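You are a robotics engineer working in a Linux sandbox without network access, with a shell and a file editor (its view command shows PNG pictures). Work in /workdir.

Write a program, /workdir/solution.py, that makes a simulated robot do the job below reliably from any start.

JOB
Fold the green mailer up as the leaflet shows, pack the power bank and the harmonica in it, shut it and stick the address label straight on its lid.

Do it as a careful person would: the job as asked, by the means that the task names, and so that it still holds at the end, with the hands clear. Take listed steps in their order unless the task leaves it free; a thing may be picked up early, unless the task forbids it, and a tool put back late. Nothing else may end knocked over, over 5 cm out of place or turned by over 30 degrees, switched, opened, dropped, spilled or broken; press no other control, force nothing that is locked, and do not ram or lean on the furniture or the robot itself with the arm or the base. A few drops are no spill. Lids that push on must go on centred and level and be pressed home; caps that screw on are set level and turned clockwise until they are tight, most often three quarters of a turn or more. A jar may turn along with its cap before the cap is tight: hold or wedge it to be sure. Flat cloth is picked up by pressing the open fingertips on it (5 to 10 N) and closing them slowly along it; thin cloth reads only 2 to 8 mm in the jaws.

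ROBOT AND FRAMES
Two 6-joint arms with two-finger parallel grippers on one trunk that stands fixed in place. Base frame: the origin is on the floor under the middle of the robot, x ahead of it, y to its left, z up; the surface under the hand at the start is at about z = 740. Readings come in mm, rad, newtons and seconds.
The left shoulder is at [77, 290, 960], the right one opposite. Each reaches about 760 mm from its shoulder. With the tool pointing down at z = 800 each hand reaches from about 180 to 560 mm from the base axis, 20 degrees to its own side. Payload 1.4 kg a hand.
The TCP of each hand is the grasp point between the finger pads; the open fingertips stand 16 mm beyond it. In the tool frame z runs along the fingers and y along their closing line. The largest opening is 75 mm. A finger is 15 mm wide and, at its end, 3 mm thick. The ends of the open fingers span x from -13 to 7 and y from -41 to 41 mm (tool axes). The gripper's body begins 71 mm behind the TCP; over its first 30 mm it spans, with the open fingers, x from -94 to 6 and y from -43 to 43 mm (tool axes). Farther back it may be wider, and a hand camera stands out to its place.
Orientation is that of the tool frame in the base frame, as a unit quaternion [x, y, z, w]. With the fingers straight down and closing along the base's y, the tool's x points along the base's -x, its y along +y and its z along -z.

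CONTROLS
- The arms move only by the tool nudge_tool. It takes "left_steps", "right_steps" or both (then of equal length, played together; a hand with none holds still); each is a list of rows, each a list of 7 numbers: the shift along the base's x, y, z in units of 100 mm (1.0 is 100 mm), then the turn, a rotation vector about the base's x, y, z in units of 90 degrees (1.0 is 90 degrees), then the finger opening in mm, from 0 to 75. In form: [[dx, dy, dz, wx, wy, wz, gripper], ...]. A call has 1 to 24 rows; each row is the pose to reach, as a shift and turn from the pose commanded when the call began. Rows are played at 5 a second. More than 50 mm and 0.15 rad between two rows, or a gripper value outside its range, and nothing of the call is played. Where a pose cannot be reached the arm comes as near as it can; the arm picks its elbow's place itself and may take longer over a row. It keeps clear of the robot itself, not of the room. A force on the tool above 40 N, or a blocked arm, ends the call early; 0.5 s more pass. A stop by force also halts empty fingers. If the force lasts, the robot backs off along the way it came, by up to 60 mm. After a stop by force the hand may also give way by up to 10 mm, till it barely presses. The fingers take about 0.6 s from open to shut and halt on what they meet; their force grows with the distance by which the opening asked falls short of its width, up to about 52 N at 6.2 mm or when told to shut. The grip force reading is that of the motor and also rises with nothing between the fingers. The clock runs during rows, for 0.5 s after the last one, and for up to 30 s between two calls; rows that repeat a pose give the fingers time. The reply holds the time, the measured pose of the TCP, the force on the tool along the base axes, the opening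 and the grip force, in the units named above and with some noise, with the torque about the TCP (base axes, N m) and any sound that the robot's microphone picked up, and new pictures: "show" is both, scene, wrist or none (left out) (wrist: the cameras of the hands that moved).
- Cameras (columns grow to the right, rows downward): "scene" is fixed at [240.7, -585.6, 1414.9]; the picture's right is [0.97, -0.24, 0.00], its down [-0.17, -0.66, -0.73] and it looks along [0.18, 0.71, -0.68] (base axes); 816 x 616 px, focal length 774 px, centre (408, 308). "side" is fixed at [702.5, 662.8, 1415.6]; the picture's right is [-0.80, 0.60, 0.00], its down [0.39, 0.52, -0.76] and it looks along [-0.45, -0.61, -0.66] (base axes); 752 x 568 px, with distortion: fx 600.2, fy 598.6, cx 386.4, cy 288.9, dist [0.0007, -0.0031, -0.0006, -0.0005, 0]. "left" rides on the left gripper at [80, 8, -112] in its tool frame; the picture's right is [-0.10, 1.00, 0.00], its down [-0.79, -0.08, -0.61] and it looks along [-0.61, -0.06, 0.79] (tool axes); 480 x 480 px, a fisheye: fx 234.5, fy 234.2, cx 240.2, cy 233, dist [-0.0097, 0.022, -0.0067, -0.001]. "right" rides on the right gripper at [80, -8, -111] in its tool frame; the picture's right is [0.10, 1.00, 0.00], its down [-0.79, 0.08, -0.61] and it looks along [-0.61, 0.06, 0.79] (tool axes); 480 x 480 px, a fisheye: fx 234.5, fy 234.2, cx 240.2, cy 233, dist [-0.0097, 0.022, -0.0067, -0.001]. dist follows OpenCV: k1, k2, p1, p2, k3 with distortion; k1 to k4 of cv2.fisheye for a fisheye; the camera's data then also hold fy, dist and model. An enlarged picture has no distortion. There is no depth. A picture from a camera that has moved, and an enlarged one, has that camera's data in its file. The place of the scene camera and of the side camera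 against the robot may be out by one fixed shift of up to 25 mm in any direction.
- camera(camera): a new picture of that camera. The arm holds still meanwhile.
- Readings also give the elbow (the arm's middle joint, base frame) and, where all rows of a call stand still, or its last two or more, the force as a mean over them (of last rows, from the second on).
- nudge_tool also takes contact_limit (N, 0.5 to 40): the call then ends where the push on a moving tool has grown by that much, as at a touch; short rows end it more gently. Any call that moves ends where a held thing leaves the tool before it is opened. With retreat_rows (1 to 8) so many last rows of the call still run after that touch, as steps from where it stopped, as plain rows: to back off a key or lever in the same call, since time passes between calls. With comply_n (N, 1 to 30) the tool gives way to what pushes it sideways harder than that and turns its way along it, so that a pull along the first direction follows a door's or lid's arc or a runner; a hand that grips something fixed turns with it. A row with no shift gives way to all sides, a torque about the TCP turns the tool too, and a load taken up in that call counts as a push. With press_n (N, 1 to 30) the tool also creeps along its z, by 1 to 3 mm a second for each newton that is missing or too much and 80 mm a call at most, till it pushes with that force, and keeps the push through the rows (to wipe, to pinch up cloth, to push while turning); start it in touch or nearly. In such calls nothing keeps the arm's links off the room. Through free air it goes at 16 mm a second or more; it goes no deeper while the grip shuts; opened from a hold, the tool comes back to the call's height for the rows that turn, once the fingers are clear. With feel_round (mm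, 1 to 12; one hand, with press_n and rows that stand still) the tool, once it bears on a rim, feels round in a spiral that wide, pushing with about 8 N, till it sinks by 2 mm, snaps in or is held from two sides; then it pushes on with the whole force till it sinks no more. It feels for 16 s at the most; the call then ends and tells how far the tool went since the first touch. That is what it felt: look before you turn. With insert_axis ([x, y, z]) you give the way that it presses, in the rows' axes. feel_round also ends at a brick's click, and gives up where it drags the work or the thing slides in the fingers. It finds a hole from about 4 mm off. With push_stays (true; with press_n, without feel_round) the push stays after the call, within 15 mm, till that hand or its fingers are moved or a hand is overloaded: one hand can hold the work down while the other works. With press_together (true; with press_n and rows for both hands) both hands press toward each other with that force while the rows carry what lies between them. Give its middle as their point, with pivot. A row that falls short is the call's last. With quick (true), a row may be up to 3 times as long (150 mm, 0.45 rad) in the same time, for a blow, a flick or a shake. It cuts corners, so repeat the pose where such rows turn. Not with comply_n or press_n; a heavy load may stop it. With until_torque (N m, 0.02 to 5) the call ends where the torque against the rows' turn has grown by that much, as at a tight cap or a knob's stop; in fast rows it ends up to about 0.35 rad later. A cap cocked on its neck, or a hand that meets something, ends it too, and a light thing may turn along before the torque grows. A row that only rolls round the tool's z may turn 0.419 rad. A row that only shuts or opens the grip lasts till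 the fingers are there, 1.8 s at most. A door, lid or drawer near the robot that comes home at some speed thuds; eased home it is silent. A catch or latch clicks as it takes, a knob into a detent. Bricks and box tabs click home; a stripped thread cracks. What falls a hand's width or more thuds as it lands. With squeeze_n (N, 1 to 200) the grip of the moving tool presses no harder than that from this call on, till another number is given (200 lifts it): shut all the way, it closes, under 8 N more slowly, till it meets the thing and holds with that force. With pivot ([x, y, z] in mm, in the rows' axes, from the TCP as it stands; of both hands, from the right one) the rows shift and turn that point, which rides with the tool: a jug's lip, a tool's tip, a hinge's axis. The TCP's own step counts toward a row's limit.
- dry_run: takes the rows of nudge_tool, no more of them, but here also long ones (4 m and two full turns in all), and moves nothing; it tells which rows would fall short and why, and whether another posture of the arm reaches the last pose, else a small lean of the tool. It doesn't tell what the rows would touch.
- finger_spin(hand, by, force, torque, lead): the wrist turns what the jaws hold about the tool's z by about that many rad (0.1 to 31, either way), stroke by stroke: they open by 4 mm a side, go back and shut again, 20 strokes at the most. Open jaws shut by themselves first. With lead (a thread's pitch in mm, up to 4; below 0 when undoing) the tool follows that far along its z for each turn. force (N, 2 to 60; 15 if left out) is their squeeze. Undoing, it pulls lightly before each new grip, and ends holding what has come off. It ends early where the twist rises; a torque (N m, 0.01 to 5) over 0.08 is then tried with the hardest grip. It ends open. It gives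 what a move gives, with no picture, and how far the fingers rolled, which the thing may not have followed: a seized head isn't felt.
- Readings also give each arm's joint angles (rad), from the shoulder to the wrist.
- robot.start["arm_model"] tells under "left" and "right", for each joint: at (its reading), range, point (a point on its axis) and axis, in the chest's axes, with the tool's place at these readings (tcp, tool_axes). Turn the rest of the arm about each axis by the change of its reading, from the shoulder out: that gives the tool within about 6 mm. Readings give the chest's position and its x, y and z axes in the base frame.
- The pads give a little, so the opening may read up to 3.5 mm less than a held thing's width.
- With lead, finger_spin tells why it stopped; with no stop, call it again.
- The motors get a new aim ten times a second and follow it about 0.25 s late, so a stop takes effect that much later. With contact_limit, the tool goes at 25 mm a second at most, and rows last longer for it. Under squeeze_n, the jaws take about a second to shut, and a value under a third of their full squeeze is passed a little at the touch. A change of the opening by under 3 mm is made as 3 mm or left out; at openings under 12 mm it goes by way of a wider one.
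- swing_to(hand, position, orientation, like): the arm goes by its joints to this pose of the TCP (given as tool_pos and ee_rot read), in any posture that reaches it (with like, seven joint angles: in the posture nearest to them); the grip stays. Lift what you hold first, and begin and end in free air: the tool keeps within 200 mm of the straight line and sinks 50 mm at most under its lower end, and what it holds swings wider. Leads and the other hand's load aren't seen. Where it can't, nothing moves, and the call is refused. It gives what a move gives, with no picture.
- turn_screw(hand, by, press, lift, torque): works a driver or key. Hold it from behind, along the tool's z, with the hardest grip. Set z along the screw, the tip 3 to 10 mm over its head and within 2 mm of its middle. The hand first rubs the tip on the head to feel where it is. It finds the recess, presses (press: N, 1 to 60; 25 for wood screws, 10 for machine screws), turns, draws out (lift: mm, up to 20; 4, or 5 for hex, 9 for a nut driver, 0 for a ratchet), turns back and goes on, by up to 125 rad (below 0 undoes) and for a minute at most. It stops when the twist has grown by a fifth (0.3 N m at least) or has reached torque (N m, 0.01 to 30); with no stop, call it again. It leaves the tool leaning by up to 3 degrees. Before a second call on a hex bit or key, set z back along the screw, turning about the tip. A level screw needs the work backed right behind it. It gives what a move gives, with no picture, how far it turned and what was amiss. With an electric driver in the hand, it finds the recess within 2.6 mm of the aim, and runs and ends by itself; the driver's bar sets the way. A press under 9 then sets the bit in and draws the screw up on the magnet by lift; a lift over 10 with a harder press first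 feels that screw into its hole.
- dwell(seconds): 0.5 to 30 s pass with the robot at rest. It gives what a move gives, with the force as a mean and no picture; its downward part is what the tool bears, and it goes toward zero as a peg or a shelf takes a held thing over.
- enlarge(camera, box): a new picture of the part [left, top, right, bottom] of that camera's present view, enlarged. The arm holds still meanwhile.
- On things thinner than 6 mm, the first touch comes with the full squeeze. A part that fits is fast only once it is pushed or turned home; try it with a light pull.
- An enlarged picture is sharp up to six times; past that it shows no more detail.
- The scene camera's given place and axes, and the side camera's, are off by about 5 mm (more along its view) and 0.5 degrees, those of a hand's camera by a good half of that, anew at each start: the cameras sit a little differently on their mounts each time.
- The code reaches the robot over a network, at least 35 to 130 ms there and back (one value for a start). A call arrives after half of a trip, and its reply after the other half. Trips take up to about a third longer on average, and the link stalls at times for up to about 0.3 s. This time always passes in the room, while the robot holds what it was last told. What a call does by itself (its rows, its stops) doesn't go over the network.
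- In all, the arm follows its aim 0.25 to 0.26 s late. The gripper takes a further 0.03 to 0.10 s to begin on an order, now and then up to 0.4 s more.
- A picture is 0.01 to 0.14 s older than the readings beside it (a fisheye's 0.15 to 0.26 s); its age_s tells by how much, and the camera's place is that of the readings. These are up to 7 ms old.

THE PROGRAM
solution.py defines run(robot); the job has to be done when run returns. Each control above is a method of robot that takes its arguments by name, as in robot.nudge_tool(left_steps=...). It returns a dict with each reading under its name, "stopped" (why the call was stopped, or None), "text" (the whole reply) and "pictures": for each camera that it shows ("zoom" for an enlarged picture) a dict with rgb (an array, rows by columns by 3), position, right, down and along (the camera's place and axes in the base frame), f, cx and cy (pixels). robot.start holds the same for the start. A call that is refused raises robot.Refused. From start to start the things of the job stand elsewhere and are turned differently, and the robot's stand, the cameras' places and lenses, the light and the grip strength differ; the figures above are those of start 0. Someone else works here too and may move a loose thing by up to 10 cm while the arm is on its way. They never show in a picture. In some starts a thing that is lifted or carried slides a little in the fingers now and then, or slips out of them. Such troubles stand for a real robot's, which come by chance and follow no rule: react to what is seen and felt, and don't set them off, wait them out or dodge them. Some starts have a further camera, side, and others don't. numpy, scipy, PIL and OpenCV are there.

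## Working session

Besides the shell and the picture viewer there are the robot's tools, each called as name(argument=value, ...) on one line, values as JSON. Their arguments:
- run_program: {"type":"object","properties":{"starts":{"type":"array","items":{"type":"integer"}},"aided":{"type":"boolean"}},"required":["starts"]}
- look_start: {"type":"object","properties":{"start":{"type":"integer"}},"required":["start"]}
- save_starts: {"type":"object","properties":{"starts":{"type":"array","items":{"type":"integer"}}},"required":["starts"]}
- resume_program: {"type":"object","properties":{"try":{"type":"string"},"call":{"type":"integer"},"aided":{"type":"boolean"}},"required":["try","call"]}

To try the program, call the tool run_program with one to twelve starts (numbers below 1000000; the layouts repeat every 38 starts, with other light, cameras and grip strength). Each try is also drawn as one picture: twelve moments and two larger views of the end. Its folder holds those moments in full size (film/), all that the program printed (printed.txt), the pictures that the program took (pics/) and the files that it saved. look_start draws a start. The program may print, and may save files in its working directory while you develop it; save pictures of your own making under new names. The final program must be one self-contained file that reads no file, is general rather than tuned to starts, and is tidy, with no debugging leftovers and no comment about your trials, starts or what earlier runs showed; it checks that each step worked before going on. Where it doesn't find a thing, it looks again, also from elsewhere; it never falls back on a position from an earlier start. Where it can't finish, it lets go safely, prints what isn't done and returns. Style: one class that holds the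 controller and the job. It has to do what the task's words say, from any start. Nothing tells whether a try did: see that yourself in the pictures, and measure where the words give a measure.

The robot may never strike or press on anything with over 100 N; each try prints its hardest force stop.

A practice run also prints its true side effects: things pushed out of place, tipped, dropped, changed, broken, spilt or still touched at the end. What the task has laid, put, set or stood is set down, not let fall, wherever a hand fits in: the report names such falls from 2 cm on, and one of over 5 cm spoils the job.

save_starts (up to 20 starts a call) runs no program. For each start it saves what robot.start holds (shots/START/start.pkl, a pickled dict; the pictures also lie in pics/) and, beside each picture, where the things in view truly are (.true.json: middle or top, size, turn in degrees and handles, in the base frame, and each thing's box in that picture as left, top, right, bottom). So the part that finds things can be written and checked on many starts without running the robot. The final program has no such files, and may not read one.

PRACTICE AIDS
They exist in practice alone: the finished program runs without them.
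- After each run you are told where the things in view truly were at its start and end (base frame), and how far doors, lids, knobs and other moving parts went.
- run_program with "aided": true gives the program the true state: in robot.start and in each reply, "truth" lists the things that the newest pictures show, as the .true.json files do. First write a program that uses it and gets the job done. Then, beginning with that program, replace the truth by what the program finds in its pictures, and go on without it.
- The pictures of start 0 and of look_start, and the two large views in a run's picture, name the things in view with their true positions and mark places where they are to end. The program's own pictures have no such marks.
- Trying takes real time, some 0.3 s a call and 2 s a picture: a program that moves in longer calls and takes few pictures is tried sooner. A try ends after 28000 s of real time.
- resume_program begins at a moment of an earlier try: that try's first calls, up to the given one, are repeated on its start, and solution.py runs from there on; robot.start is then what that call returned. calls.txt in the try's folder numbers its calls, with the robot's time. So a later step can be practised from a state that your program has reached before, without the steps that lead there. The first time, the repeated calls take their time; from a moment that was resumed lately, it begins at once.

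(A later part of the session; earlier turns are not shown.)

```bash
cd /workdir; sed -n 390,760p dev/job.py
```

```text
    def slide(self, path, points, height=CARD, force=7.0):
        """Slides the mailer along a path under one fingertip of each hand."""
        places = {hand: np.c_[laid(points[hand], path), np.full(len(path), TABLE + height)] for hand in HANDS}
        poses = {hand: [self.upright(hand, place) for place in places[hand]] for hand in HANDS}
        for hand in HANDS:
            self.move(hand, frame(UP * 120) @ poses[hand][0], frame(UP * 30) @ poses[hand][0], opening=0, step=35)
        for hand in HANDS:
            self.press(hand, poses[hand][0], force)
        ways = {hand: unit(np.gradient(places[hand], axis=0)) for hand in HANDS}
        self.play({hand: [(pose, 0, force * (0.33 * way - UP)) for pose, way in zip(poses[hand], ways[hand])] for hand in HANDS}, False)
        self.trace("slid", "left")
        for hand in HANDS:
            self.ease(hand, frame(UP * 15) @ self.tip(hand))
        self.state[BOX_AT] = path[-1]
        self.loosen(12, 5)

    def bring(self):
        """Makes room, and brings the flat blank to where the folding starts."""
        goal = self.sites["back"]
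        points = np.stack(np.meshgrid(np.arange(-210, 211, 15), np.arange(-105, 271, 15)), -1).reshape(-1, 2)
        points = points[np.all([np.any([inside(outline, points + step) for outline in BLANK], 0)
                                for step in rectangle(-12, 12, -12, 12)], 0) & (abs(abs(points[:, 0]) - 97) > 12)]
        for _ in range(8):
            path = self.route(goal)
            needed = self.needed | drawn([outline for panel in BLANK for outline in laid(panel, path)])
            for name in ITEMS:
                self.put_aside(name, needed)
            miss = self.state[BOX_AT] - goal
            if np.linalg.norm(miss[:2]) < 11 and abs(wrapped(miss[2])) < 3.5:
                self.state[58] = goal[2] + wrapped(miss[2])
                return
            path = path[abs(path[:, 2] - path[0, 2]) < 68]
            while (found := self.touch_points(path, points))[1] > 2.5 and len(path) > 6:
                path = path[:int(0.8 * len(path))]
            self.trace("stroke", None, path[-1], *found[0].values(), found[1])
            self.slide(path, found[0])
            for hand in HANDS:
                self.move(hand, frame(UP * 60) @ self.goal[hand], self.upright(hand, [*self.goal[hand][:2, 3], TABLE + 170]), rest=2)
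            if not any([self.find_blank(self.look(hand)) for hand in HANDS]):
                raise Unfinished("the flat mailer is lost from sight")
            self.trace("blank", None, self.state[BOX_AT])
            for hand in HANDS:
                self.park(hand)
        raise Unfinished("the flat mailer does not slide into place")

    # ---- carrying the things to pack

    def grasp(self, place, lean, height=TABLE):
        """The pose that takes a thing across its width, with the wrist leaning along it."""
        return hold_at((*place[:2], height + 5), place[2]) @ frame(axes=turn(np.array([0, -lean, 0]) * DEG))

    def best_grasp(self, name, leans, place=None):
        """The easiest way to take a thing: the ease, the hand, the half turn and the lean."""
        place = self.places[name] if place is None else place
        hand = "left" if place[1] > self.state[57] else "right"
        return max((min(self.ease_of(hand, frame(UP * z) @ self.grasp(place + [0, 0, flip], lean), 72) for z in (0, 60)) - abs(lean) / 10,
                    hand, flip, lean) for flip in (0, 180) for lean in leans)

    def holds(self, hand, name):
        return abs(self.reply[f"{hand}_opening"] - WIDTH[name] + 1) < 4.5

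    def fetch(self, name, leans):
        """Takes a thing off the table. Returns the hand that holds it and that hand's lean."""
        for _ in range(6):
            _, hand, flip, lean = self.best_grasp(name, leans)
            heading, opening = self.places[name][2] + flip, min(WIDTH[name] + 32, 75)
            for height, tolerance in ((110, 25), (45, 6), (0, None)):
                pose = self.grasp([*self.places[name][:2], heading + wrapped(2 * (self.places[name][2] - heading)) / 2], lean)
                self.move(hand, frame(UP * height) @ pose, opening=opening, step=25 if height > 50 else 12, rest=2)
                if height == 45:
                    self.settle(hand, 2)
                off = self.sight(hand, name) if height else 0
                if off is None or height and off > tolerance:
                    break
            else:
                self.play({hand: [(pose, opening, None) for opening in (WIDTH[name] + 8, WIDTH[name], 0, 0, 0)]}, False)
                self.move(hand, frame(UP * 15) @ pose, step=8, free=False)
                self.trace("gripped", hand, self.reply[f"{hand}_opening"])
                if self.holds(hand, name):
                    return hand, lean
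                self.move(hand, frame(UP * 3) @ pose, step=8, free=False)
                self.move(hand, self.goal[hand], opening=opening, rest=2, free=False)
            self.move(hand, frame(UP * 110) @ pose)
            if off is None:
                self.search(name)
        raise Unfinished(f"the {name} cannot be taken")

    def lay(self, hand, name, pose):
        """Sets down the thing in the hand, and tells whether it was still there."""
        self.move(hand, frame(UP * 10) @ pose, step=12, free=False, rest=0)
        self.move(hand, pose, step=3, push=-3 * UP)
        held = self.holds(hand, name)
        self.trace("laid", hand, self.reply[f"{hand}_opening"])
        self.move(hand, pose, opening=WIDTH[name] + 12, rest=2, free=False)
        return held

    def put_aside(self, name, needed):
        """Moves a thing to a free place if it lies on the cells that are needed, or too awkwardly to be packed."""
        lean, gap = PACKING[name][3], distance_from(needed)
        for _ in range(3):
            place = self.places[name]
            if gap[drawn([self.footprint(name)]) > 0].min() > 10 and self.best_grasp(name, [lean])[0] > -lean / 10:
                return
            others = distance_from(drawn([self.footprint(other, 60 * (other == "label")) for other in self.places if other != name]))
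            side = 1 if place[1] > self.state[57] else -1
            cost = (shortfall(gap, 78, 5) + shortfall(self.table, 60, 8) + shortfall(others, 75, 8) + shortfall(distance_from(self.behind), 95, 10)
                    + shortfall(GRID[..., 0], 330, 50) + shortfall(-np.linalg.norm(GRID - [80, 290 * side], axis=2), -460, 30)
                    + np.linalg.norm(GRID - place[:2], axis=2) / 200)[::4, ::4]
            spots = [np.r_[GRID[::4, ::4].reshape(-1, 2)[k], yaw] for k in cost.argsort(None)[:40:3] for yaw in (45, 90, 135)]
            hand, lean_now = self.fetch(name, (0, -25, 25))
            spot, flip = next(((spot, flip) for spot in spots for flip in (0, 180)
                               if all(self.ease_of(hand, self.grasp(spot + [0, 0, flip], angle), 72) > 3 for angle in (lean, lean_now))),
                              (spots[1], 0))
            pose = self.grasp(spot + [0, 0, flip], lean_now)
            self.trace("aside", None, name, spot)
            self.move(hand, frame(UP * 30) @ self.goal[hand], frame(UP * 45) @ pose, step=20, free=False)
            held = self.lay(hand, name, pose)
            self.places[name] = spot
            self.move(hand, frame(UP * 110) @ pose, step=15, rest=2)
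            if self.sight(hand, name) is None or not held:
                self.search(name)
            self.park(hand)

    # ---- the steps

    def start_back(self, hand):
        """Bends a back ear up a little, slides a finger under it, and raises the back wall."""
        opening, attitude = 42, (-90, 62, 0)
        angle = self.lift(hand, 156.2, 89, 56, [(0, -90, -3, -10), (60, -90, 10, -10)], 41)
        self.creased(f"{hand} back ear", angle)

        def pose(x, z=0.0, angle=0.0):
            c, s = np.cos(angle * DEG), np.sin(angle * DEG)
            return self.finger_pose(hand, (x, 58.9 + 47 * c, 2.5 + z + 47 * s), attitude, opening, min(angle + 3, 32))

        def row(angle):
            way = self.toward(hand, [0, -np.sin(angle * DEG), np.cos(angle * DEG)])
            return pose(93, 0, angle), opening, way, self.toward(hand, [-2, 0, 0])

        self.move(hand, pose(190, 60), opening=opening)
        self.move(hand, pose(168, 9), step=15)
        self.settle(hand, 1.5)
        self.move(hand, pose(168, -1), step=3, push=-4 * UP)
        self.trace("down", hand, self.finger(hand))
        rows = [(pose(x, -1), opening, self.toward(hand, [np.interp(x, [100, 125], [-6, -1]), 0, np.interp(x, [105, 135], [-2, -4])]))
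                for x in range(162, 100, -6)]
        rows += [(pose(x, 0, angle), opening, self.toward(hand, [angle / 4 - 6, 0, angle / 2.5]))
                 for x, angle in ((99, 2), (96, 4), (93, 7), (93, 10), (93, 14))]
        self.play({hand: rows}, False)
        self.trace("wedged", hand, self.finger(hand))
        push, behind = self.drive(hand, row, np.arange(16, 41, 4), 7, 11, chunk=3)
        self.trace("lifted", hand, self.finger(hand))
        self.creased("back", 36)
        self.release(hand, row, np.arange(32, 3, -7), push)
        self.move(hand, pose(175, 2), pose(190, 40), step=15, free=False)

    def sweep_back(self, hand, angle, wait=0):
        path = [(0, 122, 190, 5, -90, 54, -14), (60, 120, 190, 5, -90, 50, -10), (97, 116, 190, 5, -90, 45, -4),
                (128, 70, 114, 5, -90, 40, -3), (170, 65, 106, 5, -90, 30, 0)]
        self.sweep(hand, "back", "lid", path, angle, 1.5, 12, 14, 156, 156, wait)

    def start_front(self, hand, place):
        """Rocks the mailer onto its lid, takes the raised front wall, carries it to a place and turns it up."""
        other, tilt = OTHER[hand], self.fold("back")

        def on_lid(angle):
            return self.riding("back", self.at(other, (50, 150, CARD), -60, 15, -25), {"back": 0}, {"back": angle})[:3, 3]

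        def pose(angle, raised=0.0):
            c, s = np.cos(angle * DEG), np.sin(angle * DEG)
            return self.at(hand, (66, -58.9 - 32 * c, raised + 1.5 + 32 * s), 0, 0, angle - 90)

        axes = self.at(other, (0, 0, 0), -15, 20, -8)[:3, :3]
        self.move(other, frame(on_lid(tilt + 10) + 30 * UP, axes), opening=0)
        self.move(other, *[frame(on_lid(angle), axes) for angle in np.linspace(tilt + 10, 12, 4)], step=10, free=False, rest=0)
        self.press(other, frame(on_lid(0), axes), 8)
        self.trace("tipped", other)
        tilt -= 3
        pinch = self.at(hand, (66, 58.9 - 150 * np.cos(tilt * DEG), 1.5 + 150 * np.sin(tilt * DEG)), 0, 0, -32)
        taken = self.take(hand, pinch, 48)
        if not taken:
            self.drop(hand)
        self.ease(other, frame(UP * 60) @ self.tip(other))
        self.ready(other)
        if not taken:
            return
        self.move(hand, pose(68, 50), pose(80, 22), step=8, free=False, rest=0)
        self.state[BOX_AT] = place
        self.move(hand, pose(85, 12), pose(95), pose(105), pose(115), step=8, push=-4 * UP)
        self.trace("turned", hand, self.finger(hand))
        self.creased("front", 110)
        self.move(hand, *[pose(angle) for angle in range(105, 59, -15)], step=10, free=False)
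        self.drop(hand)

    def crease_front(self, hand):
        def row(angle):
            c, s = np.cos(angle * DEG), np.sin(angle * DEG)
            attitude = between(angle, [(45, 0, 8, -40), (90, 0, 20, -32), (150, 0, 24, -22)])
            pose = self.at(hand, (62, -58.9 - 49 * c - 4 * s, 1.5 + 49 * s - 4 * c), *attitude)
            return pose, 0, self.toward(hand, [0, s, c]), 0

        first = self.fold("front") - 22
        self.move(hand, frame(self.toward(hand, [0, -18, 50])) @ row(first)[0], opening=0)
        self.move(hand, frame(self.toward(hand, [0, -18, 0])) @ row(first)[0], row(first)[0], step=10)
        push, behind = self.drive(hand, row, np.linspace(first + 4, 159, 28), 0.5, 11)
        self.robot.dwell(seconds=5)
        self.trace("swept", hand, self.finger(hand))
        self.creased("front", 160)
        self.release(hand, row, np.arange(150, 65, -8), push)
        self.move(hand, frame(UP * 60) @ self.goal[hand], step=15)

    def crease_ear(self, hand, wall):
        paths = {"back": [(-20, 140, 75, 9, -90, 46, 2), (10, 140, 75, 8, -95, 44, 5), (40, 140, 75, 7, -95, 48, 0),
                          (70, 140, 75, 5, -105, 48, -16), (100, 140, 75, 5, -118, 46, -28), (125, 140, 74, 5, -130, 36, -38),
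                          (150, 140, 73, 5, -138, 28, -42), (168, 140, 73, 5, -130, 18, -48)],
                 "front": [(-20, 140, -75, 12, -138, -8, -28), (10, 140, -75, 8, -140, -2, -32), (40, 140, -75, 5, -135, 12, -32),
                           (70, 140, -75, 5, -135, 26, -30), (100, 140, -75, 5, -135, 36, -22), (125, 140, -74, 5, -138, 36, -10),
                           (150, 140, -73, 5, -148, 36, 2), (168, 140, -73, 5, -152, 30, 12)]}
        name = f"{hand} {wall} ear"
        self.sweep(hand, name, name, paths[wall], 165, 0.5, 2.5, 15, 175 if wall == "back" and self.fold(name) < 25 else None)

    def riding(self, name, pose, nominal, actual):
        """Carries a pose along with a panel from one set of fold angles to another."""
        return self.folded(actual)[name] @ inverse(self.folded(nominal)[name]) @ pose

    def front_grip(self, hand, angle=90.0):
        pose = self.at(hand, (62, -58.9, 42), 0, 38) if self.boxed else self.at(hand, (60, -58.9, 36), 0, 23)
        return self.riding("front", pose, {"front": 90}, {"front": angle})

    def take(self, hand, pose, opening=36):
        """Takes a panel between the fingers, and tells whether they hold it."""
        self.move(hand, frame(UP * 30) @ pose @ frame([0, 0, -45]), opening=opening)
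        self.move(hand, pose @ frame([0, 0, -40]), step=15)
        self.settle(hand, 2)
        self.move(hand, pose, step=10)
        self.play({hand: [(pose, opening * share, None) for share in (0.7, 0.45, 0.2, 0, 0, 0)]}, False)
        self.trace("taken", hand, self.reply[f"{hand}_opening"])
        return 1 < self.reply[f"{hand}_opening"] < 6

    def drop(self, hand):
        """Opens the fingers where they are and draws them back."""
        self.ease(hand)
        self.move(hand, self.goal[hand], opening=30, rest=2, free=False)
        self.move(hand, self.goal[hand] @ frame([0, 0, -60]), step=12)

    def take_front(self, hand):
        """Takes the front wall between the fingers and sets it upright."""
        if not self.take(hand, self.front_grip(hand, self.fold("front"))):
            raise Unfinished("the front wall is not between the fingers")
        self.state[FOLD_AT["front"]] = 89
        self.set_down(hand)

    def set_down(self, hand, force=14):
        grip = self.front_grip(hand, 89)
        self.play({hand: self.track(hand, [grip], 6) + [(grip, 0, -force * share * UP) for share in (0.3, 0.6, 1)]}, False)
        self.load[hand] = force

    def raise_back(self, hand):
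        """Sets the back wall upright by one of its ears."""
        name = f"{hand} back ear"

        def pose(wall, ear):
            return self.riding(name, self.at(hand, (99.9, 22, 28), -90, 0, -47), {"back": 90, name: 90}, {"back": wall, name: ear})

        self.take(hand, pose(self.fold("back"), self.fold(name)))
        self.move(hand, *[pose(angle, 88) for angle in np.linspace(self.fold("back"), 92, 4)], step=5, push=-3 * UP)
        self.trace("back up", hand)
        self.move(hand, pose(87, 88), step=5, free=False)
        self.drop(hand)
        self.state[FOLD_AT["back"]] = rest_after(self.most["back"])

    def straighten_wing(self, hand):
        name = f"{hand} wing"

        def pose(angle):
            return self.riding(name, self.at(hand, (121, 58.9, 126), 0, 45, 0), {"back": 90, "lid": 0, name: 0}, {name: angle})

        self.take(hand, pose(self.fold(name)))
        self.move(hand, *[pose(angle) for angle in np.linspace(self.fold(name), -18, 4)], step=8, free=False)
        self.trace("wing back", hand)
        self.move(hand, pose(-4), step=8, free=False)
        self.drop(hand)
        self.state[FOLD_AT[name]] = 0

    def side_row(self, hand, total, back=0.0):
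        """The row for a side whose three folds add up to the given angle: one finger rolls it, the other backs it."""
        names = [f"{hand} {part}" for part in ("outer", "top", "inner")]
        path = [(8, 208, -22, 5, -90, 42, -8), (45, 210, -16, 5, -90, 38, -10), (90, 210, -8, 5, -90, 22, -15),
                (150, 210, -6, 3, -90, 0, -22), (180, 210, -6, 1.5, -90, 0, -24)]
        frames = self.folded({name: np.clip(total - 90 * k, -90 * (k == 0), 90) for k, name in enumerate(names)})
        x, y, off, *attitude = between(total, path)
        x, y, z = self.local(hand, apply(frames[names[2]], [x * SIDE[hand], y, -off]))
        opening = np.clip(np.interp(total, [185, 205], [113, 105]) - x, 0, 64)
        pose = self.at(hand, (x, y, max(z, 6)), *attitude)
        pose = pose @ frame([0, opening / 2 * np.sign(pose[:3, 1] @ self.toward(hand, [1, 0, 0])), -back])
        way = frames[names[2]][:3, 2] if total < 180 else -UP
        return pose, opening, way, self.toward(hand, [np.interp(total, [170, 200], [0, -1.5]), 0, 0])

    def carry(self, place, height):
        """Lifts the mailer by its front wall and takes it to a place."""
        hand = self.holder[0]
        self.ease(hand, frame(UP * height) @ self.front_grip(hand, 89), step=8)
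        self.state[BOX_AT] = place
        self.move(hand, frame(UP * height) @ self.front_grip(hand, 89), step=10, free=False)
        self.trace("box up", hand)

    def start_side(self, hand):
        """Sets the mailer down with a side flap on the free hand's fingers, and raises that flap."""
        other, row = OTHER[hand], functools.partial(self.side_row, hand)
        self.carry(self.sites[hand], 40)
        under = row(0)[0]
        outside = frame(self.toward(hand, [30, 0, 0])) @ under
        self.move(hand, frame(UP * 60) @ outside, opening=0)
        self.move(hand, outside, step=12)
        self.settle(hand, 2)
        self.move(hand, under, step=10)
        self.trace("under", hand)
        self.set_down(other)
        self.follow(other)
        self.trace("box down", other)
        push, _ = self.drive(hand, row, np.arange(6, 71, 4), 1.0, 6)
        self.creased(f"{hand} outer", 58)
        self.release(hand, row, np.arange(62, 16, -9), push)
        self.move(hand, row(16, 50)[0], frame(UP * 70) @ row(16, 50)[0], step=15, free=False)

    def roll_side(self, hand):
        """Rolls a raised side over the ears and latches it."""
        row, first = functools.partial(self.side_row, hand), max(self.fold(f"{hand} outer") - 12, 8)
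        self.move(hand, frame(UP * 70) @ row(first, 50)[0], row(first, 50)[0], opening=0)
        self.move(hand, row(first)[0], step=12, rest=0)
        self.drive(hand, row, np.arange(first, 262, 5), 1.0, 6)
        self.trace("rolled", hand)
        for part in ("outer", "top", "inner"):
            self.state[FOLD_AT[f"{hand} {part}"]] = 90
        self.latch(hand)

    def latch(self, hand):
        """Pinches a rolled wall and draws the fingers down it till its tabs click."""
        def pose(z):
            return self.at(hand, (100, -6, z), -90, 0, -24)

        self.clicks = 0
        self.move(hand, pose(25), opening=14, push=-UP)
        for squeeze in (9, 12, 16):
            self.play({hand: [(pose(25), 0, -UP)] * 5}, False, squeeze_n=200)
            self.trace("pinched", hand, self.reply[f"{hand}_opening"], self.reply["t"])
            self.play({hand: [(pose(21), 0, -force * UP) for force in (2, 4, 8, 12, 16, 16)]}, False, squeeze_n=squeeze)
            self.load[hand] = 16
            self.trace("drawn", hand, self.reply[f"{hand}_grip_force"], self.clicks)
            if self.clicks < 2:
                self.play({hand: [(pose(18), 0, -force * UP) for force in (19, 23, 23)]}, False)
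                self.load[hand] = 23
                self.trace("drawn", hand, self.reply[f"{hand}_grip_force"], self.clicks)
            self.ease(hand)
            if self.clicks >= 2:
                break
            self.move(hand, self.goal[hand], pose(25), opening=13, step=5, free=False)
        self.move(hand, self.goal[hand], opening=30, rest=2, free=False, squeeze_n=200)
        self.move(hand, pose(85), step=15, rest=0)
        self.seat(hand)

    def seat(self, hand):
        """Presses the inner edge of a wall's top down with the flat of a finger."""
        def pose(z):
            return self.at(hand, (87, -12, z), -90, 58, -14)

        self.move(hand, pose(85), opening=0)
        self.move(hand, pose(63), step=6, rest=0)
        self.play({hand: [(pose(60), 0, self.toward(hand, [-0.1 * f, 0, -f])) for f in (3, 7, 12, 17, 21, 21)]}, False)
        self.load[hand] = 21
        self.trace("seated", hand)
```

```bash
cd /workdir; sed -n 760,1130p dev/job.py; cat dev/devrun.py
```

```text
        self.trace("seated", hand)
        self.ease(hand, pose(80))

    def follow(self, hand):
        """Takes the mailer's place from the hand that holds its front wall."""
        box = self.tip(hand) @ inverse(self.front_grip(hand, 89)) @ self.box()
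        yaw = np.arctan2(box[1, 0], box[0, 0]) / DEG
        pinch = apply(inverse(self.box()), self.front_grip(hand, 89)[:3, 3])
        self.state[BOX_AT] = [*(self.tip(hand)[:3, 3] - turn(yaw * DEG * UP) @ pinch)[:2], yaw]

    def pack(self, name):
        """Lays a thing in the mailer."""
        x, y, heading, lean = PACKING[name]
        self.put_aside(name, drawn([laid(rectangle(-130, 130, -90, 110), self.state[BOX_AT])]))
        hand, _ = self.fetch(name, [lean])
        pose = self.grasp([*laid(np.array([x, y]), self.state[BOX_AT]), self.state[58] - 90 - SIDE[hand] * (heading + 90)], lean, TABLE + CARD + 1)

        def beside(out, front, up):
            return frame(self.toward(hand, [out - SIDE[hand] * x if out else 0, -front, up])) @ pose

        self.move(hand, frame(UP * 30) @ self.goal[hand], beside(200, 25, 80), step=20, free=False)
        if self.holds(hand, name):
            self.move(hand, beside(130, 25, 80), beside(0, 20, 75), beside(0, 0, 68), step=20, free=False)
        if self.holds(hand, name):
            self.settle(hand, 2)
            if self.lay(hand, name, pose):
                self.places[name] = np.r_[pose[:2, 3], np.arctan2(pose[1, 0], pose[0, 0]) / DEG]
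            self.move(hand, beside(0, 10, 75), step=12, rest=0)
        self.move(hand, beside(150, 30, 100))
        self.ready(hand)
        if not self.packed(name):
            self.search(name)

    def packed(self, name):
        return inside(laid(rectangle(-90, 90, -55, 55), self.state[BOX_AT]), self.places[name][:2])

    def fold_tuck(self, hand):
        """Turns the tuck flap over between the fingers while the lid leans back to make room for the wrist."""
        def pose(lid, tuck):
            return self.riding("tuck", self.at(hand, (55, 58.9, 204), 0, 25, 0), {"lid": 0, "tuck": 0}, {"lid": lid, "tuck": tuck})

        start = pose(self.fold("lid"), self.fold("tuck"))
        lean = max(22 - self.fold("lid") - self.fold("tuck"), 0)
        if not self.take(hand, frame(start[:3, 3], turn(self.box()[:3, 0] * lean * DEG) @ start[:3, :3]), 60):
            return self.drop(hand)
        way = [(self.fold("lid"), self.fold("tuck") + lean, 0), (-5, 50, 2), (-22, 88, 4.5), (-40, 116, 6), (-52, 130, 6),
               (-15, 85, 0), (10, 64, -1), (0, 62, 0)]
        for a, b in zip(way, way[1:]):
            rows = [(pose(lid, tuck), 0, self.folded({"lid": lid})["lid"][:3, 1:3] @ [-1.5, -push])
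                    for lid, tuck, push in np.linspace(a, b, 6)[1:]]
            self.play({hand: rows}, False, rest=0)
            self.trace("tuck", hand, b)
        self.drop(hand)
        self.state[FOLD_AT["lid"]] = 0
        self.creased("tuck", 116)
        self.trace("tuck free", hand)

    def fold_wing(self, hand):
        """Rolls a wing onto the lid with one finger while the other backs the lid, and pinches the crease."""
        name = f"{hand} wing"

        def row(angle, back=0.0):
            frames = self.folded({name: angle})
            off, *attitude = between(angle, [(0, 5, 0, 50, 0), (70, 4, 0, 56, 0), (100, 2, 0, 60, 0), (150, 1.5, 0, 64, 0)])
            x, y, z = self.local(hand, apply(frames[name], [np.interp(angle, [60, 120], [129, 124]) * SIDE[hand], 161, -off]))
            lid = self.local(hand, apply(frames["lid"], [0, 160, -1.5]))[1]
            opening = np.clip(lid + np.interp(angle, [95, 125], [8, 0]) - y, 0, 64)
            way = frames[name][:3, 2] if angle < 100 else self.toward(hand, [-1, 0, 0])
            return self.at(hand, (x, y + opening / 2, z), *attitude) @ frame([0, 0, -back]), opening, way, 0

        first = self.fold(name) - 20
        self.move(hand, row(first, 60)[0], opening=0)
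        self.move(hand, row(first)[0], step=12, rest=0)
        push, behind = self.drive(hand, row, np.r_[np.arange(first + 5, 40, 4), np.arange(42, 162, 7)], 2.5, 6)
        self.trace("wing rolled", hand)
        self.play({hand: [(row(168)[0], 9, None)] * 4}, False)
        self.trace("wing pinched", hand, self.reply[f"{hand}_opening"])
        self.release(hand, row, np.arange(150, 85, -9), 0)
        self.move(hand, row(87, 60)[0], step=15, free=False)
        self.creased(name, 170)
        self.trace("wing free", hand)

    def tuck_row(self, hand, lid, tuck, out, off=3.0):
        """The row for shut fingers on the tuck flap's outside, the given way out from its crease."""
        frames = self.folded({"lid": lid, "tuck": tuck})
        point = self.local(hand, apply(frames["tuck"], [12 * SIDE[hand], 231.2 + out, -off]))
        return self.at(hand, point, 0, 30, -26), 0, frames["tuck"][:3, 2], 0

    def crease_lid(self, hand):
        """Draws the lid down by the tuck flap, which stays outside, and lets it spring back."""
        def row(lid, off=3.0):
            pose, _, way, _ = self.tuck_row(hand, lid, rest + 2, np.interp(lid, [20, 60], [24, 14]), off)
            return pose, 0, way, -UP * np.interp(lid, [15, 35], [2.5, 1])

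        rest, first = self.fold("tuck"), self.fold("lid")
        self.move(hand, self.at(hand, (150, 10, 205), 0, 30, -26), row(first, 35)[0], opening=0, rest=0)
        self.move(hand, row(first, 10)[0], step=8)
        push, behind = self.drive(hand, row, np.linspace(first, 66, 16), 1.0, 4)
        self.trace("lid drawn", hand, push, behind)
        self.creased("lid", 68)
        self.release(hand, row, np.linspace(62, 24, 7), push)
        self.move(hand, row(24, 25)[0], self.at(hand, (150, -20, 205), 0, 30, -26), free=False)
        self.trace("lid free", hand)

    def shut(self, hand):
        """One hand steers the tuck flap in while the other bears on the lid near its hinge, then presses the lid home."""
        other, tuck_row = OTHER[hand], functools.partial(self.tuck_row, hand)

        def on_lid(key, angle, x, out, attitude, off=2.5):
            point = apply(self.folded({"lid": angle})["lid"], [x * SIDE[key], 116.7 + out, -off])
            return self.at(key, self.local(key, point), *attitude)

        def bearing(angle, force, off=2.5):
            return on_lid(other, angle, 5, 21, (-90, 36, 0), off), 0, self.toward(other, [0, -min(0.3 * force, 3), -force])

        def pressing(angle, off=2.5):
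            return on_lid(hand, angle, 20, 100, (0, 30, -12), off), 0, -UP, 0

        rest, first = self.fold("tuck"), self.fold("lid")
        self.move(hand, self.at(hand, (150, -40, 205), 0, 30, -26), tuck_row(first, rest, 38, 35)[0], opening=0, rest=0)
        self.move(hand, tuck_row(first, rest, 38, 12)[0], step=8)
        self.settle(hand, 1.5)
        push, behind = self.drive(hand, lambda lid: tuck_row(lid, rest + 4, 38), np.linspace(first - 3, 50, 8), 1.0, 4)
        self.trace("lid drawn", hand, push, behind)
        self.state[FOLD_AT["lid"]] = 50
        self.move(other, self.at(other, (150, 50, 130), -90, 36, 0), bearing(50, 0, 30)[0], opening=0, rest=0)
        self.move(other, bearing(50, 0, 10)[0], step=8)
        self.settle(other, 1.5)
        self.play({other: [bearing(50, 1, 6)] + [bearing(50, force) for force in (2, 4, 7)]}, False)
        self.trace("lid held", other)
        push, behind = self.drive(hand, lambda angle: tuck_row(50, angle, 38), np.linspace(rest + 8, 116, 12), push, 7)
        self.trace("tuck in", hand, push, behind)
        for lids in ((53, 56, 59), (62, 64, 66, 67)):
            rows = [tuck_row(lid, 116 - 0.4 * (lid - 50), 38) for lid in lids]
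            self.play({hand: [(pose, 0, way * push - 1.5 * UP) for pose, _, way, _ in rows],
                       other: [bearing(lid, 7 + 0.3 * (lid - 50)) for lid in lids]}, False, rest=0)
            self.trace("both", hand, lids[-1])
        self.play({other: [bearing(70, force) for force in (13, 15)]}, False)
        self.load[other] = 15
        here = self.goal[hand] = self.tip(hand)
        self.move(hand, frame(self.toward(hand, [0, -20, 4])) @ here, frame(self.toward(hand, [0, -20, 65])) @ here,
                  pressing(66, 15)[0], step=10, free=False, rest=0)
        self.trace("tuck left", hand)
        self.load[hand], behind = self.drive(hand, pressing, np.arange(68, 93, 3), 3, 16)
        self.trace("lid down", hand, self.load[hand], behind)
        self.state[FOLD_AT["lid"]] = self.state[FOLD_AT["tuck"]] = 90
        self.let_go(other, 50)
        self.trace("lid down", hand)
        self.let_go(hand, 50)
        self.trace("lid free", hand)

    def label_pinch(self, label, slope, flip, y=-27.0, z=0.0):
        """The pose of fingers that come down on a label's near end at a slope, one above it and one below."""
        level = np.array([[1, 0, 0], [0, 0, 1], [0, -1, 0.0]]) @ turn(np.pi * flip * UP)
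        return label @ frame([0, y, z], turn([-slope * DEG, 0, 0]) @ level)

    def label_grip(self, hand):
        """The easiest way to take the label: the fingers' slope, and which of them is on top."""
        label, feeder = placed(self.places["label"], THINGS["label"][3]), self.obstacles.pop("feeder")

        def ease(slope, flip):
            pinch = self.label_pinch(label, slope, flip)
            poses = pinch @ frame([0, 0, -40]), pinch, frame(label[:3, :3] @ [0, 29, 62]) @ pinch
            return min(12, *(self.ease_of(hand, pose, 38) for pose in poses)) - abs(slope - 50) / 3 - 7 * flip

        best = max(((slope, flip) for slope in (38, 44, 50, 56, 62, 70) for flip in (0, 1)), key=lambda grip: ease(*grip))
        self.obstacles["feeder"] = feeder
        return best

    def turn_for_label(self, hand, flip):
        """Slides the shut mailer, if need be, to where the hand can lay the label on it."""
        def ease(place):
            lid = placed(place, TABLE + 58.6) @ frame([20, 0, 0])
            return min(self.ease_of(hand, self.label_pinch(lid, 50, flip, y, z), 12) for y, z in ((0, 90), (-24, 16)))

        room = distance_from(self.behind | drawn([self.footprint("label")]))
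        for _ in range(3):
            here = self.state[BOX_AT].copy()
            if ease(here) > 3:
                return
            places = sorted((here + [x, y, yaw] for x in (0, 30) for y in (-80, -40, 0, 40) for yaw in range(-20, 41, 5)),
                            key=lambda place: np.linalg.norm((place - here) * [1, 1, 3]))
            goal = next((place for place in places if on_map(room, laid(rectangle(-105, 105, -60, 60), place)).min() > 90
                         and ease(place) > 11), None)
            if goal is None:
                return
            self.slide(np.linspace(here, goal, 16), {key: np.array([SIDE[key] * 80.0, 5]) for key in HANDS}, 58.6, 11)
            for key in HANDS:
                self.move(key, frame(UP * 40) @ self.goal[key])
                self.ready(key)
            self.see()

    def take_label(self, hand, slope, flip):
        """Pinches the label's free end and peels the label off its feeder."""
        def label():
            return placed(self.places["label"], THINGS["label"][3])

        over = self.upright(hand, apply(label(), [0, 15, 95]))
        self.move(hand, frame(UP * 20) @ over, over, opening=60, rest=2)
        if self.sight(hand, "label") is None:
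            self.search("label")
        feeder = self.obstacles.pop("feeder")
        try:
            self.move(hand, frame(UP * 25) @ self.label_pinch(label(), slope, flip, z=1) @ frame([0, 0, -60]), opening=38, rest=2)
            self.sight(hand, "label")
            pinch = self.label_pinch(label(), slope, flip, z=1)
            self.move(hand, pinch @ frame([0, 0, -30]), step=12)
            self.settle(hand)
            self.move(hand, pinch @ frame([0, 0, 1]), step=8)
            self.settle(hand)
            self.trace("at label", hand)
            self.play({hand: [(pinch @ frame([0, 0, z]), opening, None)
                              for z, opening in ((1, 30), (1, 24), (0, 16), (-2, 8), (-3, 0), (-3, 0), (-3, 0))]}, False)
            self.trace("label pinched", hand, self.reply[f"{hand}_opening"])
            self.move(hand, frame(label()[:3, :3] @ [0, 29, 62]) @ pinch @ frame([0, 0, -3]), step=4, free=False)
            self.move(hand, frame(UP * 35) @ self.goal[hand], free=False)
            self.trace("label peeled", hand, self.reply[f"{hand}_opening"])
        finally:
            self.obstacles["feeder"] = feeder

    def stick_label(self, hand):
        slope, flip = self.label_grip(hand)
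        self.trace("label grip", None, slope, flip)
        self.turn_for_label(hand, flip)
        self.take_label(hand, slope, flip)
        self.lay_label(hand, 50, flip)
        self.labelled = True

    def lay_label(self, hand, slope, flip):
        """Sets the label's far end on the lid, lays it down toward the fingers and lets the other hand press it on."""
        other, place = OTHER[hand], self.box() @ frame([20, 0, 58.6])

        def pose(middle, far, over=0.0):
            angles = np.array([slope, middle, far]) * DEG
            return self.label_pinch(place, slope, flip, 42 - np.cos(angles) @ [16, 28, 28], over + np.sin(angles) @ [16, 28, 28])

        self.move(hand, pose(slope + 4, slope + 5, 40), pose(slope + 4, slope + 5, 8), step=15, free=False)
        self.settle(hand)
        self.move(hand, pose(slope + 4, slope + 5), pose(0.7 * slope, 0.5 * slope), pose(0.4 * slope, 0), pose(8, 0), step=3, free=False)
        self.trace("label down", hand)
        self.hold(other, (-20, 26), (0, 32, 10), 7, over=40, height=58.6)
        self.trace("label held", other)
        self.move(hand, self.goal[hand], opening=12, rest=2, free=False)
        self.trace("label open", hand)
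        self.move(hand, frame(self.toward(hand, [0, -35, 6])) @ self.goal[hand], self.goal[hand] @ frame([0, 0, -80]), step=4, free=False)
        self.trace("label left", hand)
        self.move(hand, frame(self.toward(hand, [170, 0, 30])) @ self.goal[hand])
        self.ease(other, frame(UP * 15) @ self.tip(other))
        for x, y in ((0, 0), (0, -28), (-18, -30), (18, -30), (18, 0), (18, 30), (-18, 30), (-18, 0)):
            self.press(other, self.at(other, (-20 + x, y, 58.6), 0, 32, 0), 7)
            self.trace("pressed", other)
            self.ease(other, frame(UP * 12) @ self.tip(other))
        self.let_go(other, 50)

    # ---- the job

    def see(self):
        """Looks at the mailer with each free hand."""
        raise NotImplementedError

    def steady(self, hand=None, how=None):
        """Has a hand pin the mailer down or hold its front wall, or neither."""
        if (hand, how) == self.holder:
            return
        before, self.holder = self.holder, (None, None)
        if before[1] == "front":
            self.drop(before[0])
            self.ready(before[0])
        elif before[0]:
            self.let_go(before[0], 85)
        if before[0]:
            self.see()
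        if how == "front":
            self.take_front(hand)
        elif hand:
            self.hold(hand, *PINS[how], 20, over=80)
        self.holder = hand, how
        if hand:
            self.see()

    def back_off(self):
        """Lets go and takes both hands away."""
        self.holder = None, None
        for hand in HANDS:
            for action in (self.drop, lambda hand: self.move(hand, frame(UP * 40) @ self.goal[hand]), self.ready):
                with contextlib.suppress(Unfinished):
                    action(hand)

    def attempt(self, what, done, action, *arguments, holder=(None, None)):
        """Does a step, and does it again if a look shows that it didn't work."""
        for _ in range(3):
            if done():
                break
            self.trace("STEP", None, what)
            try:
                self.steady(*holder)
                action(*arguments)
                for hand in HANDS:
                    if hand != self.holder[0]:
                        self.ready(hand)
            except Unfinished as trouble:
                self.trace("TROUBLE", None, str(trouble))
                self.back_off()
            self.see()
        if not done():
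            raise Unfinished(f"could not {what}")

    def beyond(self, name, angle):
        return lambda: self.fold(name) > angle

    def fold_walls(self):
        hand = self.first
        self.see()
        self.attempt("lift the back wall", self.beyond("back", 8), self.start_back, hand, holder=(OTHER[hand], "middle"))
        self.attempt("raise the back wall", self.beyond("back", 34), self.sweep_back, hand, 95, holder=(OTHER[hand], "middle"))
        self.attempt("raise the front wall", self.beyond("front", 35), self.start_front, "right", self.sites["walls"])
        self.attempt("crease the front wall", self.beyond("front", 76), self.crease_front, "right", holder=("left", "base"))
        self.attempt("crease the back wall", self.beyond("back", 70), self.sweep_back, "right", 162, 5, holder=("left", "flap"))
        for hand in HANDS[::-1]:
            for wall in ("back", "front"):
                self.attempt(f"turn the {hand} {wall} ear in", self.beyond(f"{hand} {wall} ear", 70), self.crease_ear, hand, wall,
                             holder=(OTHER[hand], "front"))

    def fold_sides(self):
        for hand in HANDS:
            holder = OTHER[hand], "front"
            self.attempt(f"flatten the {hand} wing", lambda: self.fold(f"{hand} wing") < 6, self.straighten_wing, hand, holder=holder)
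            self.attempt(f"raise the {hand} side", self.beyond(f"{hand} outer", 14), self.start_side, hand, holder=holder)
            self.attempt("set the back wall upright", self.beyond("back", 80), self.raise_back, hand, holder=holder)
            self.attempt(f"latch the {hand} side", lambda: min(self.fold(f"{hand} {part}") for part in ("outer", "top", "inner")) > 77,
                         self.roll_side, hand, holder=holder)
        if np.linalg.norm((self.sites["lid"] - self.state[BOX_AT]) * [1, 1, 5]) > 40:
            self.carry(self.sites["lid"], 8)
            self.set_down("left")
            self.follow("left")
        self.steady()
        self.boxed = True

    def pack_things(self):
        for name in ITEMS:
            self.attempt(f"pack the {name}", lambda: self.packed(name), self.pack, name)

    def close_lid(self):
        for hand in HANDS:
            self.attempt(f"fold the {hand} wing", self.beyond(f"{hand} wing", 76), self.fold_wing, hand, holder=(OTHER[hand], "front"))
        self.attempt("fold the tuck flap", self.beyond("tuck", 48), self.fold_tuck, "right", holder=("left", "front"))
        self.attempt("crease the lid", self.beyond("lid", 20), self.crease_lid, "right")
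        self.attempt("shut the lid", self.beyond("lid", 85), self.shut, "right")

    def label_lid(self):
        self.labelled = False
        self.attempt("stick the label on", lambda: self.labelled, self.stick_label, "right")

    def find_room(self):
        self.survey()
        self.plan()
        self.bring()
        self.calibrate()

    def run(self):
        stages = [("placing the flat mailer", self.find_room), ("folding its front and back", self.fold_walls),
                  ("folding its sides", self.fold_sides), ("packing", self.pack_things), ("shutting the lid", self.close_lid),
                  ("labelling", self.label_lid)]
        for k, (_, stage) in enumerate(stages):
            try:
                stage()
            except Unfinished as trouble:
                self.back_off()
                print(f"Stopped: {trouble}. Not done: {', '.join(name for name, _ in stages[k:])}.")
                return
        print("The mailer is folded, packed, shut and labelled.")
import pickle,traceback,os
import job
from job import *
from devtools import *
KEEP=('hand','grip','lens','rgb','read','joints','way')
def slim(v):return {k:v[k] for k in KEEP}
def brief(f):return str({k.replace('right ','R').replace('left ','L'):round(v) for k,v in f.items() if abs(v)>1.4 and not(abs(v-90)<5.5 and k not in('lid','tuck') and 'wing' not in k)}).replace("'","").replace(' ','')
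def true_box(reply):
    T=truth(reply);b=T.get('green mailer');A=[]
    for t in T.values():
        if 'pivot' in t:
            k=list(folds({'truth':[t]}))[0]
            if PANELS[k][0]=='base':A.append((PANELS[k][1][:2],t['pivot'][:2]))
    if b:A.append(([0,0],b['centre'][:2]))
    if len(A)<2:return np.r_[b['centre'][:2],b['yaw']] if b else None
    a=np.array([x for x,_ in A],float);c=np.array([x for _,x in A],float);am,cm=a.mean(0),c.mean(0);a-=am;c-=cm
    y=np.degrees(np.arctan2((a[:,0]*c[:,1]-a[:,1]*c[:,0]).sum(),(a*c).sum()))
    if b:y=b['yaw']+np.clip(wrapped(y-b['yaw']),-.5,.5);return np.r_[b['centre'][:2],y]
    return np.r_[cm-laid(am,[0,0,y]),y]
class D(Job):
    mode='sync';stop=None
    def log(s,*a):
        with open('log.txt','a') as f:print(*a,file=f)
    def trace(s,tag,hand,*a):
        if not isinstance(s.robot,Counter):return
        a=[x if isinstance(x,(str,list,tuple)) else np.round(x,2 if np.ndim(x)==0 else 1) for x in a]
        if tag=='STEP':
            s.step=a[0];s.save()
            if s.stop and s.stop in a[0]:raise SystemExit
        if hand is None:return s.log(f'#{s.robot.n} t{s.reply["t"]:.0f}',tag,*a)
        f=brief(folds(s.reply));b=truth(s.reply).get('green mailer')
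        if b:
            d=apply(inverse(s.box()),b['centre']);d=(round(d[0]),round(d[1]),round(wrapped(b['yaw']-s.state[58])),round(b['tilt']))
            if max(map(abs,d))>1:f+=f' box{d}'
        s.log(f'#{s.robot.n}' if tag else '   ',tag,*a,'err',s.local(hand)-s.local(hand,s.goal[hand][:3,3]),f)
    def save(s):
        d={k:v for k,v in s.__dict__.items() if k!='robot' and not callable(v)};d['views']=[{'hand':v['hand']} for v in s.views]
        pickle.dump((s.robot.n,d),open(f'ck_{s.robot.n}.pkl','wb'))
    def look(s,hand):
        v=Job.look(s,hand);s.reply=dict(s.reply,truth=s.robot.last.get('truth',[]));os.makedirs('v',exist_ok=True)
        pickle.dump(dict(slim(v),state=s.state,spread=s.spread,holder=s.holder,places=s.places,colour=getattr(s,'table_colour',0),other=(s.joints[OTHER[hand]],s.grip[OTHER[hand]]),truth=s.reply['truth'],step=getattr(s,'step','')),open(f'v/{s.robot.n}.pkl','wb'));return v
    def find_blank(s,view):
        b=true_box(s.reply)
        if s.mode=='sync' and not s.views and b is not None:
            share,place=s.match_blank(view);s.state[BOX_AT]=b;s.spread[BOX_AT,BOX_AT]=np.diag([.1,.1,.01]);s.views.append(view)
            g=s.state.copy();g[BOX_AT]=[*place[:2],b[2]+wrapped(place[2]-b[2])];return s.absorb(view,(14,10,7,5,3,2.5,2.5),g)>40
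        r=Job.find_blank(s,view)
        s.log('  blank',r,*([] if b is None else ['err',np.r_[(s.state[BOX_AT]-b)[:2],wrapped(s.state[58]-b[2])]]));return r
    def sight(s,hand,name):
        r=Job.sight(s,hand,name);t=truth(s.reply).get(name.replace('label','address label'));p=s.places[name]
        s.log('  sight',name,r and round(r,1),t and np.r_[p[:2]-t['centre'][:2],wrapped(2*(p[2]-t['yaw']))/2]);return r
    def see(s):
        if s.mode!='sync':
            Job.see(s);b=true_box(s.reply);f=folds(s.reply)
            s.log(f'#{s.robot.n} see',brief(f),'ERR',None if b is None else np.r_[(s.state[BOX_AT]-b)[:2],wrapped(s.state[58]-b[2])],str({k:round(s.fold(k)-v) for k,v in f.items() if abs(s.fold(k)-v)>3.5}));return
        f={};b=None
        for h in HANDS:
            if h!=s.holder[0]:
                s.look(h);f.update(folds(s.reply));c=true_box(s.reply);b=b if c is None else c
        old=s.state[BOX_AT].copy()
        for k,v in f.items():s.state[FOLD_AT[k]]=v
        if b is not None:s.state[BOX_AT]=[*b[:2],old[2]+wrapped(b[2]-old[2])]
        s.log(f'#{s.robot.n} see',s.state[BOX_AT],'moved',s.state[BOX_AT]-old,brief(f))
def go(robot,mode='sync',stop=None,ck=None,then=None):
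    if ck:J=restore(D,robot,ck)
    else:J=D(robot);J.prepare();dev(J)
    J.mode,J.stop=mode,stop
    try:
        if then:then(J)
        else:J.run()
    except SystemExit:print('stopped at',stop)
    except Exception:J.log(traceback.format_exc());print(traceback.format_exc()[-300:])
    J.save();J.log('END',J.robot.n,J.reply['t'])
```

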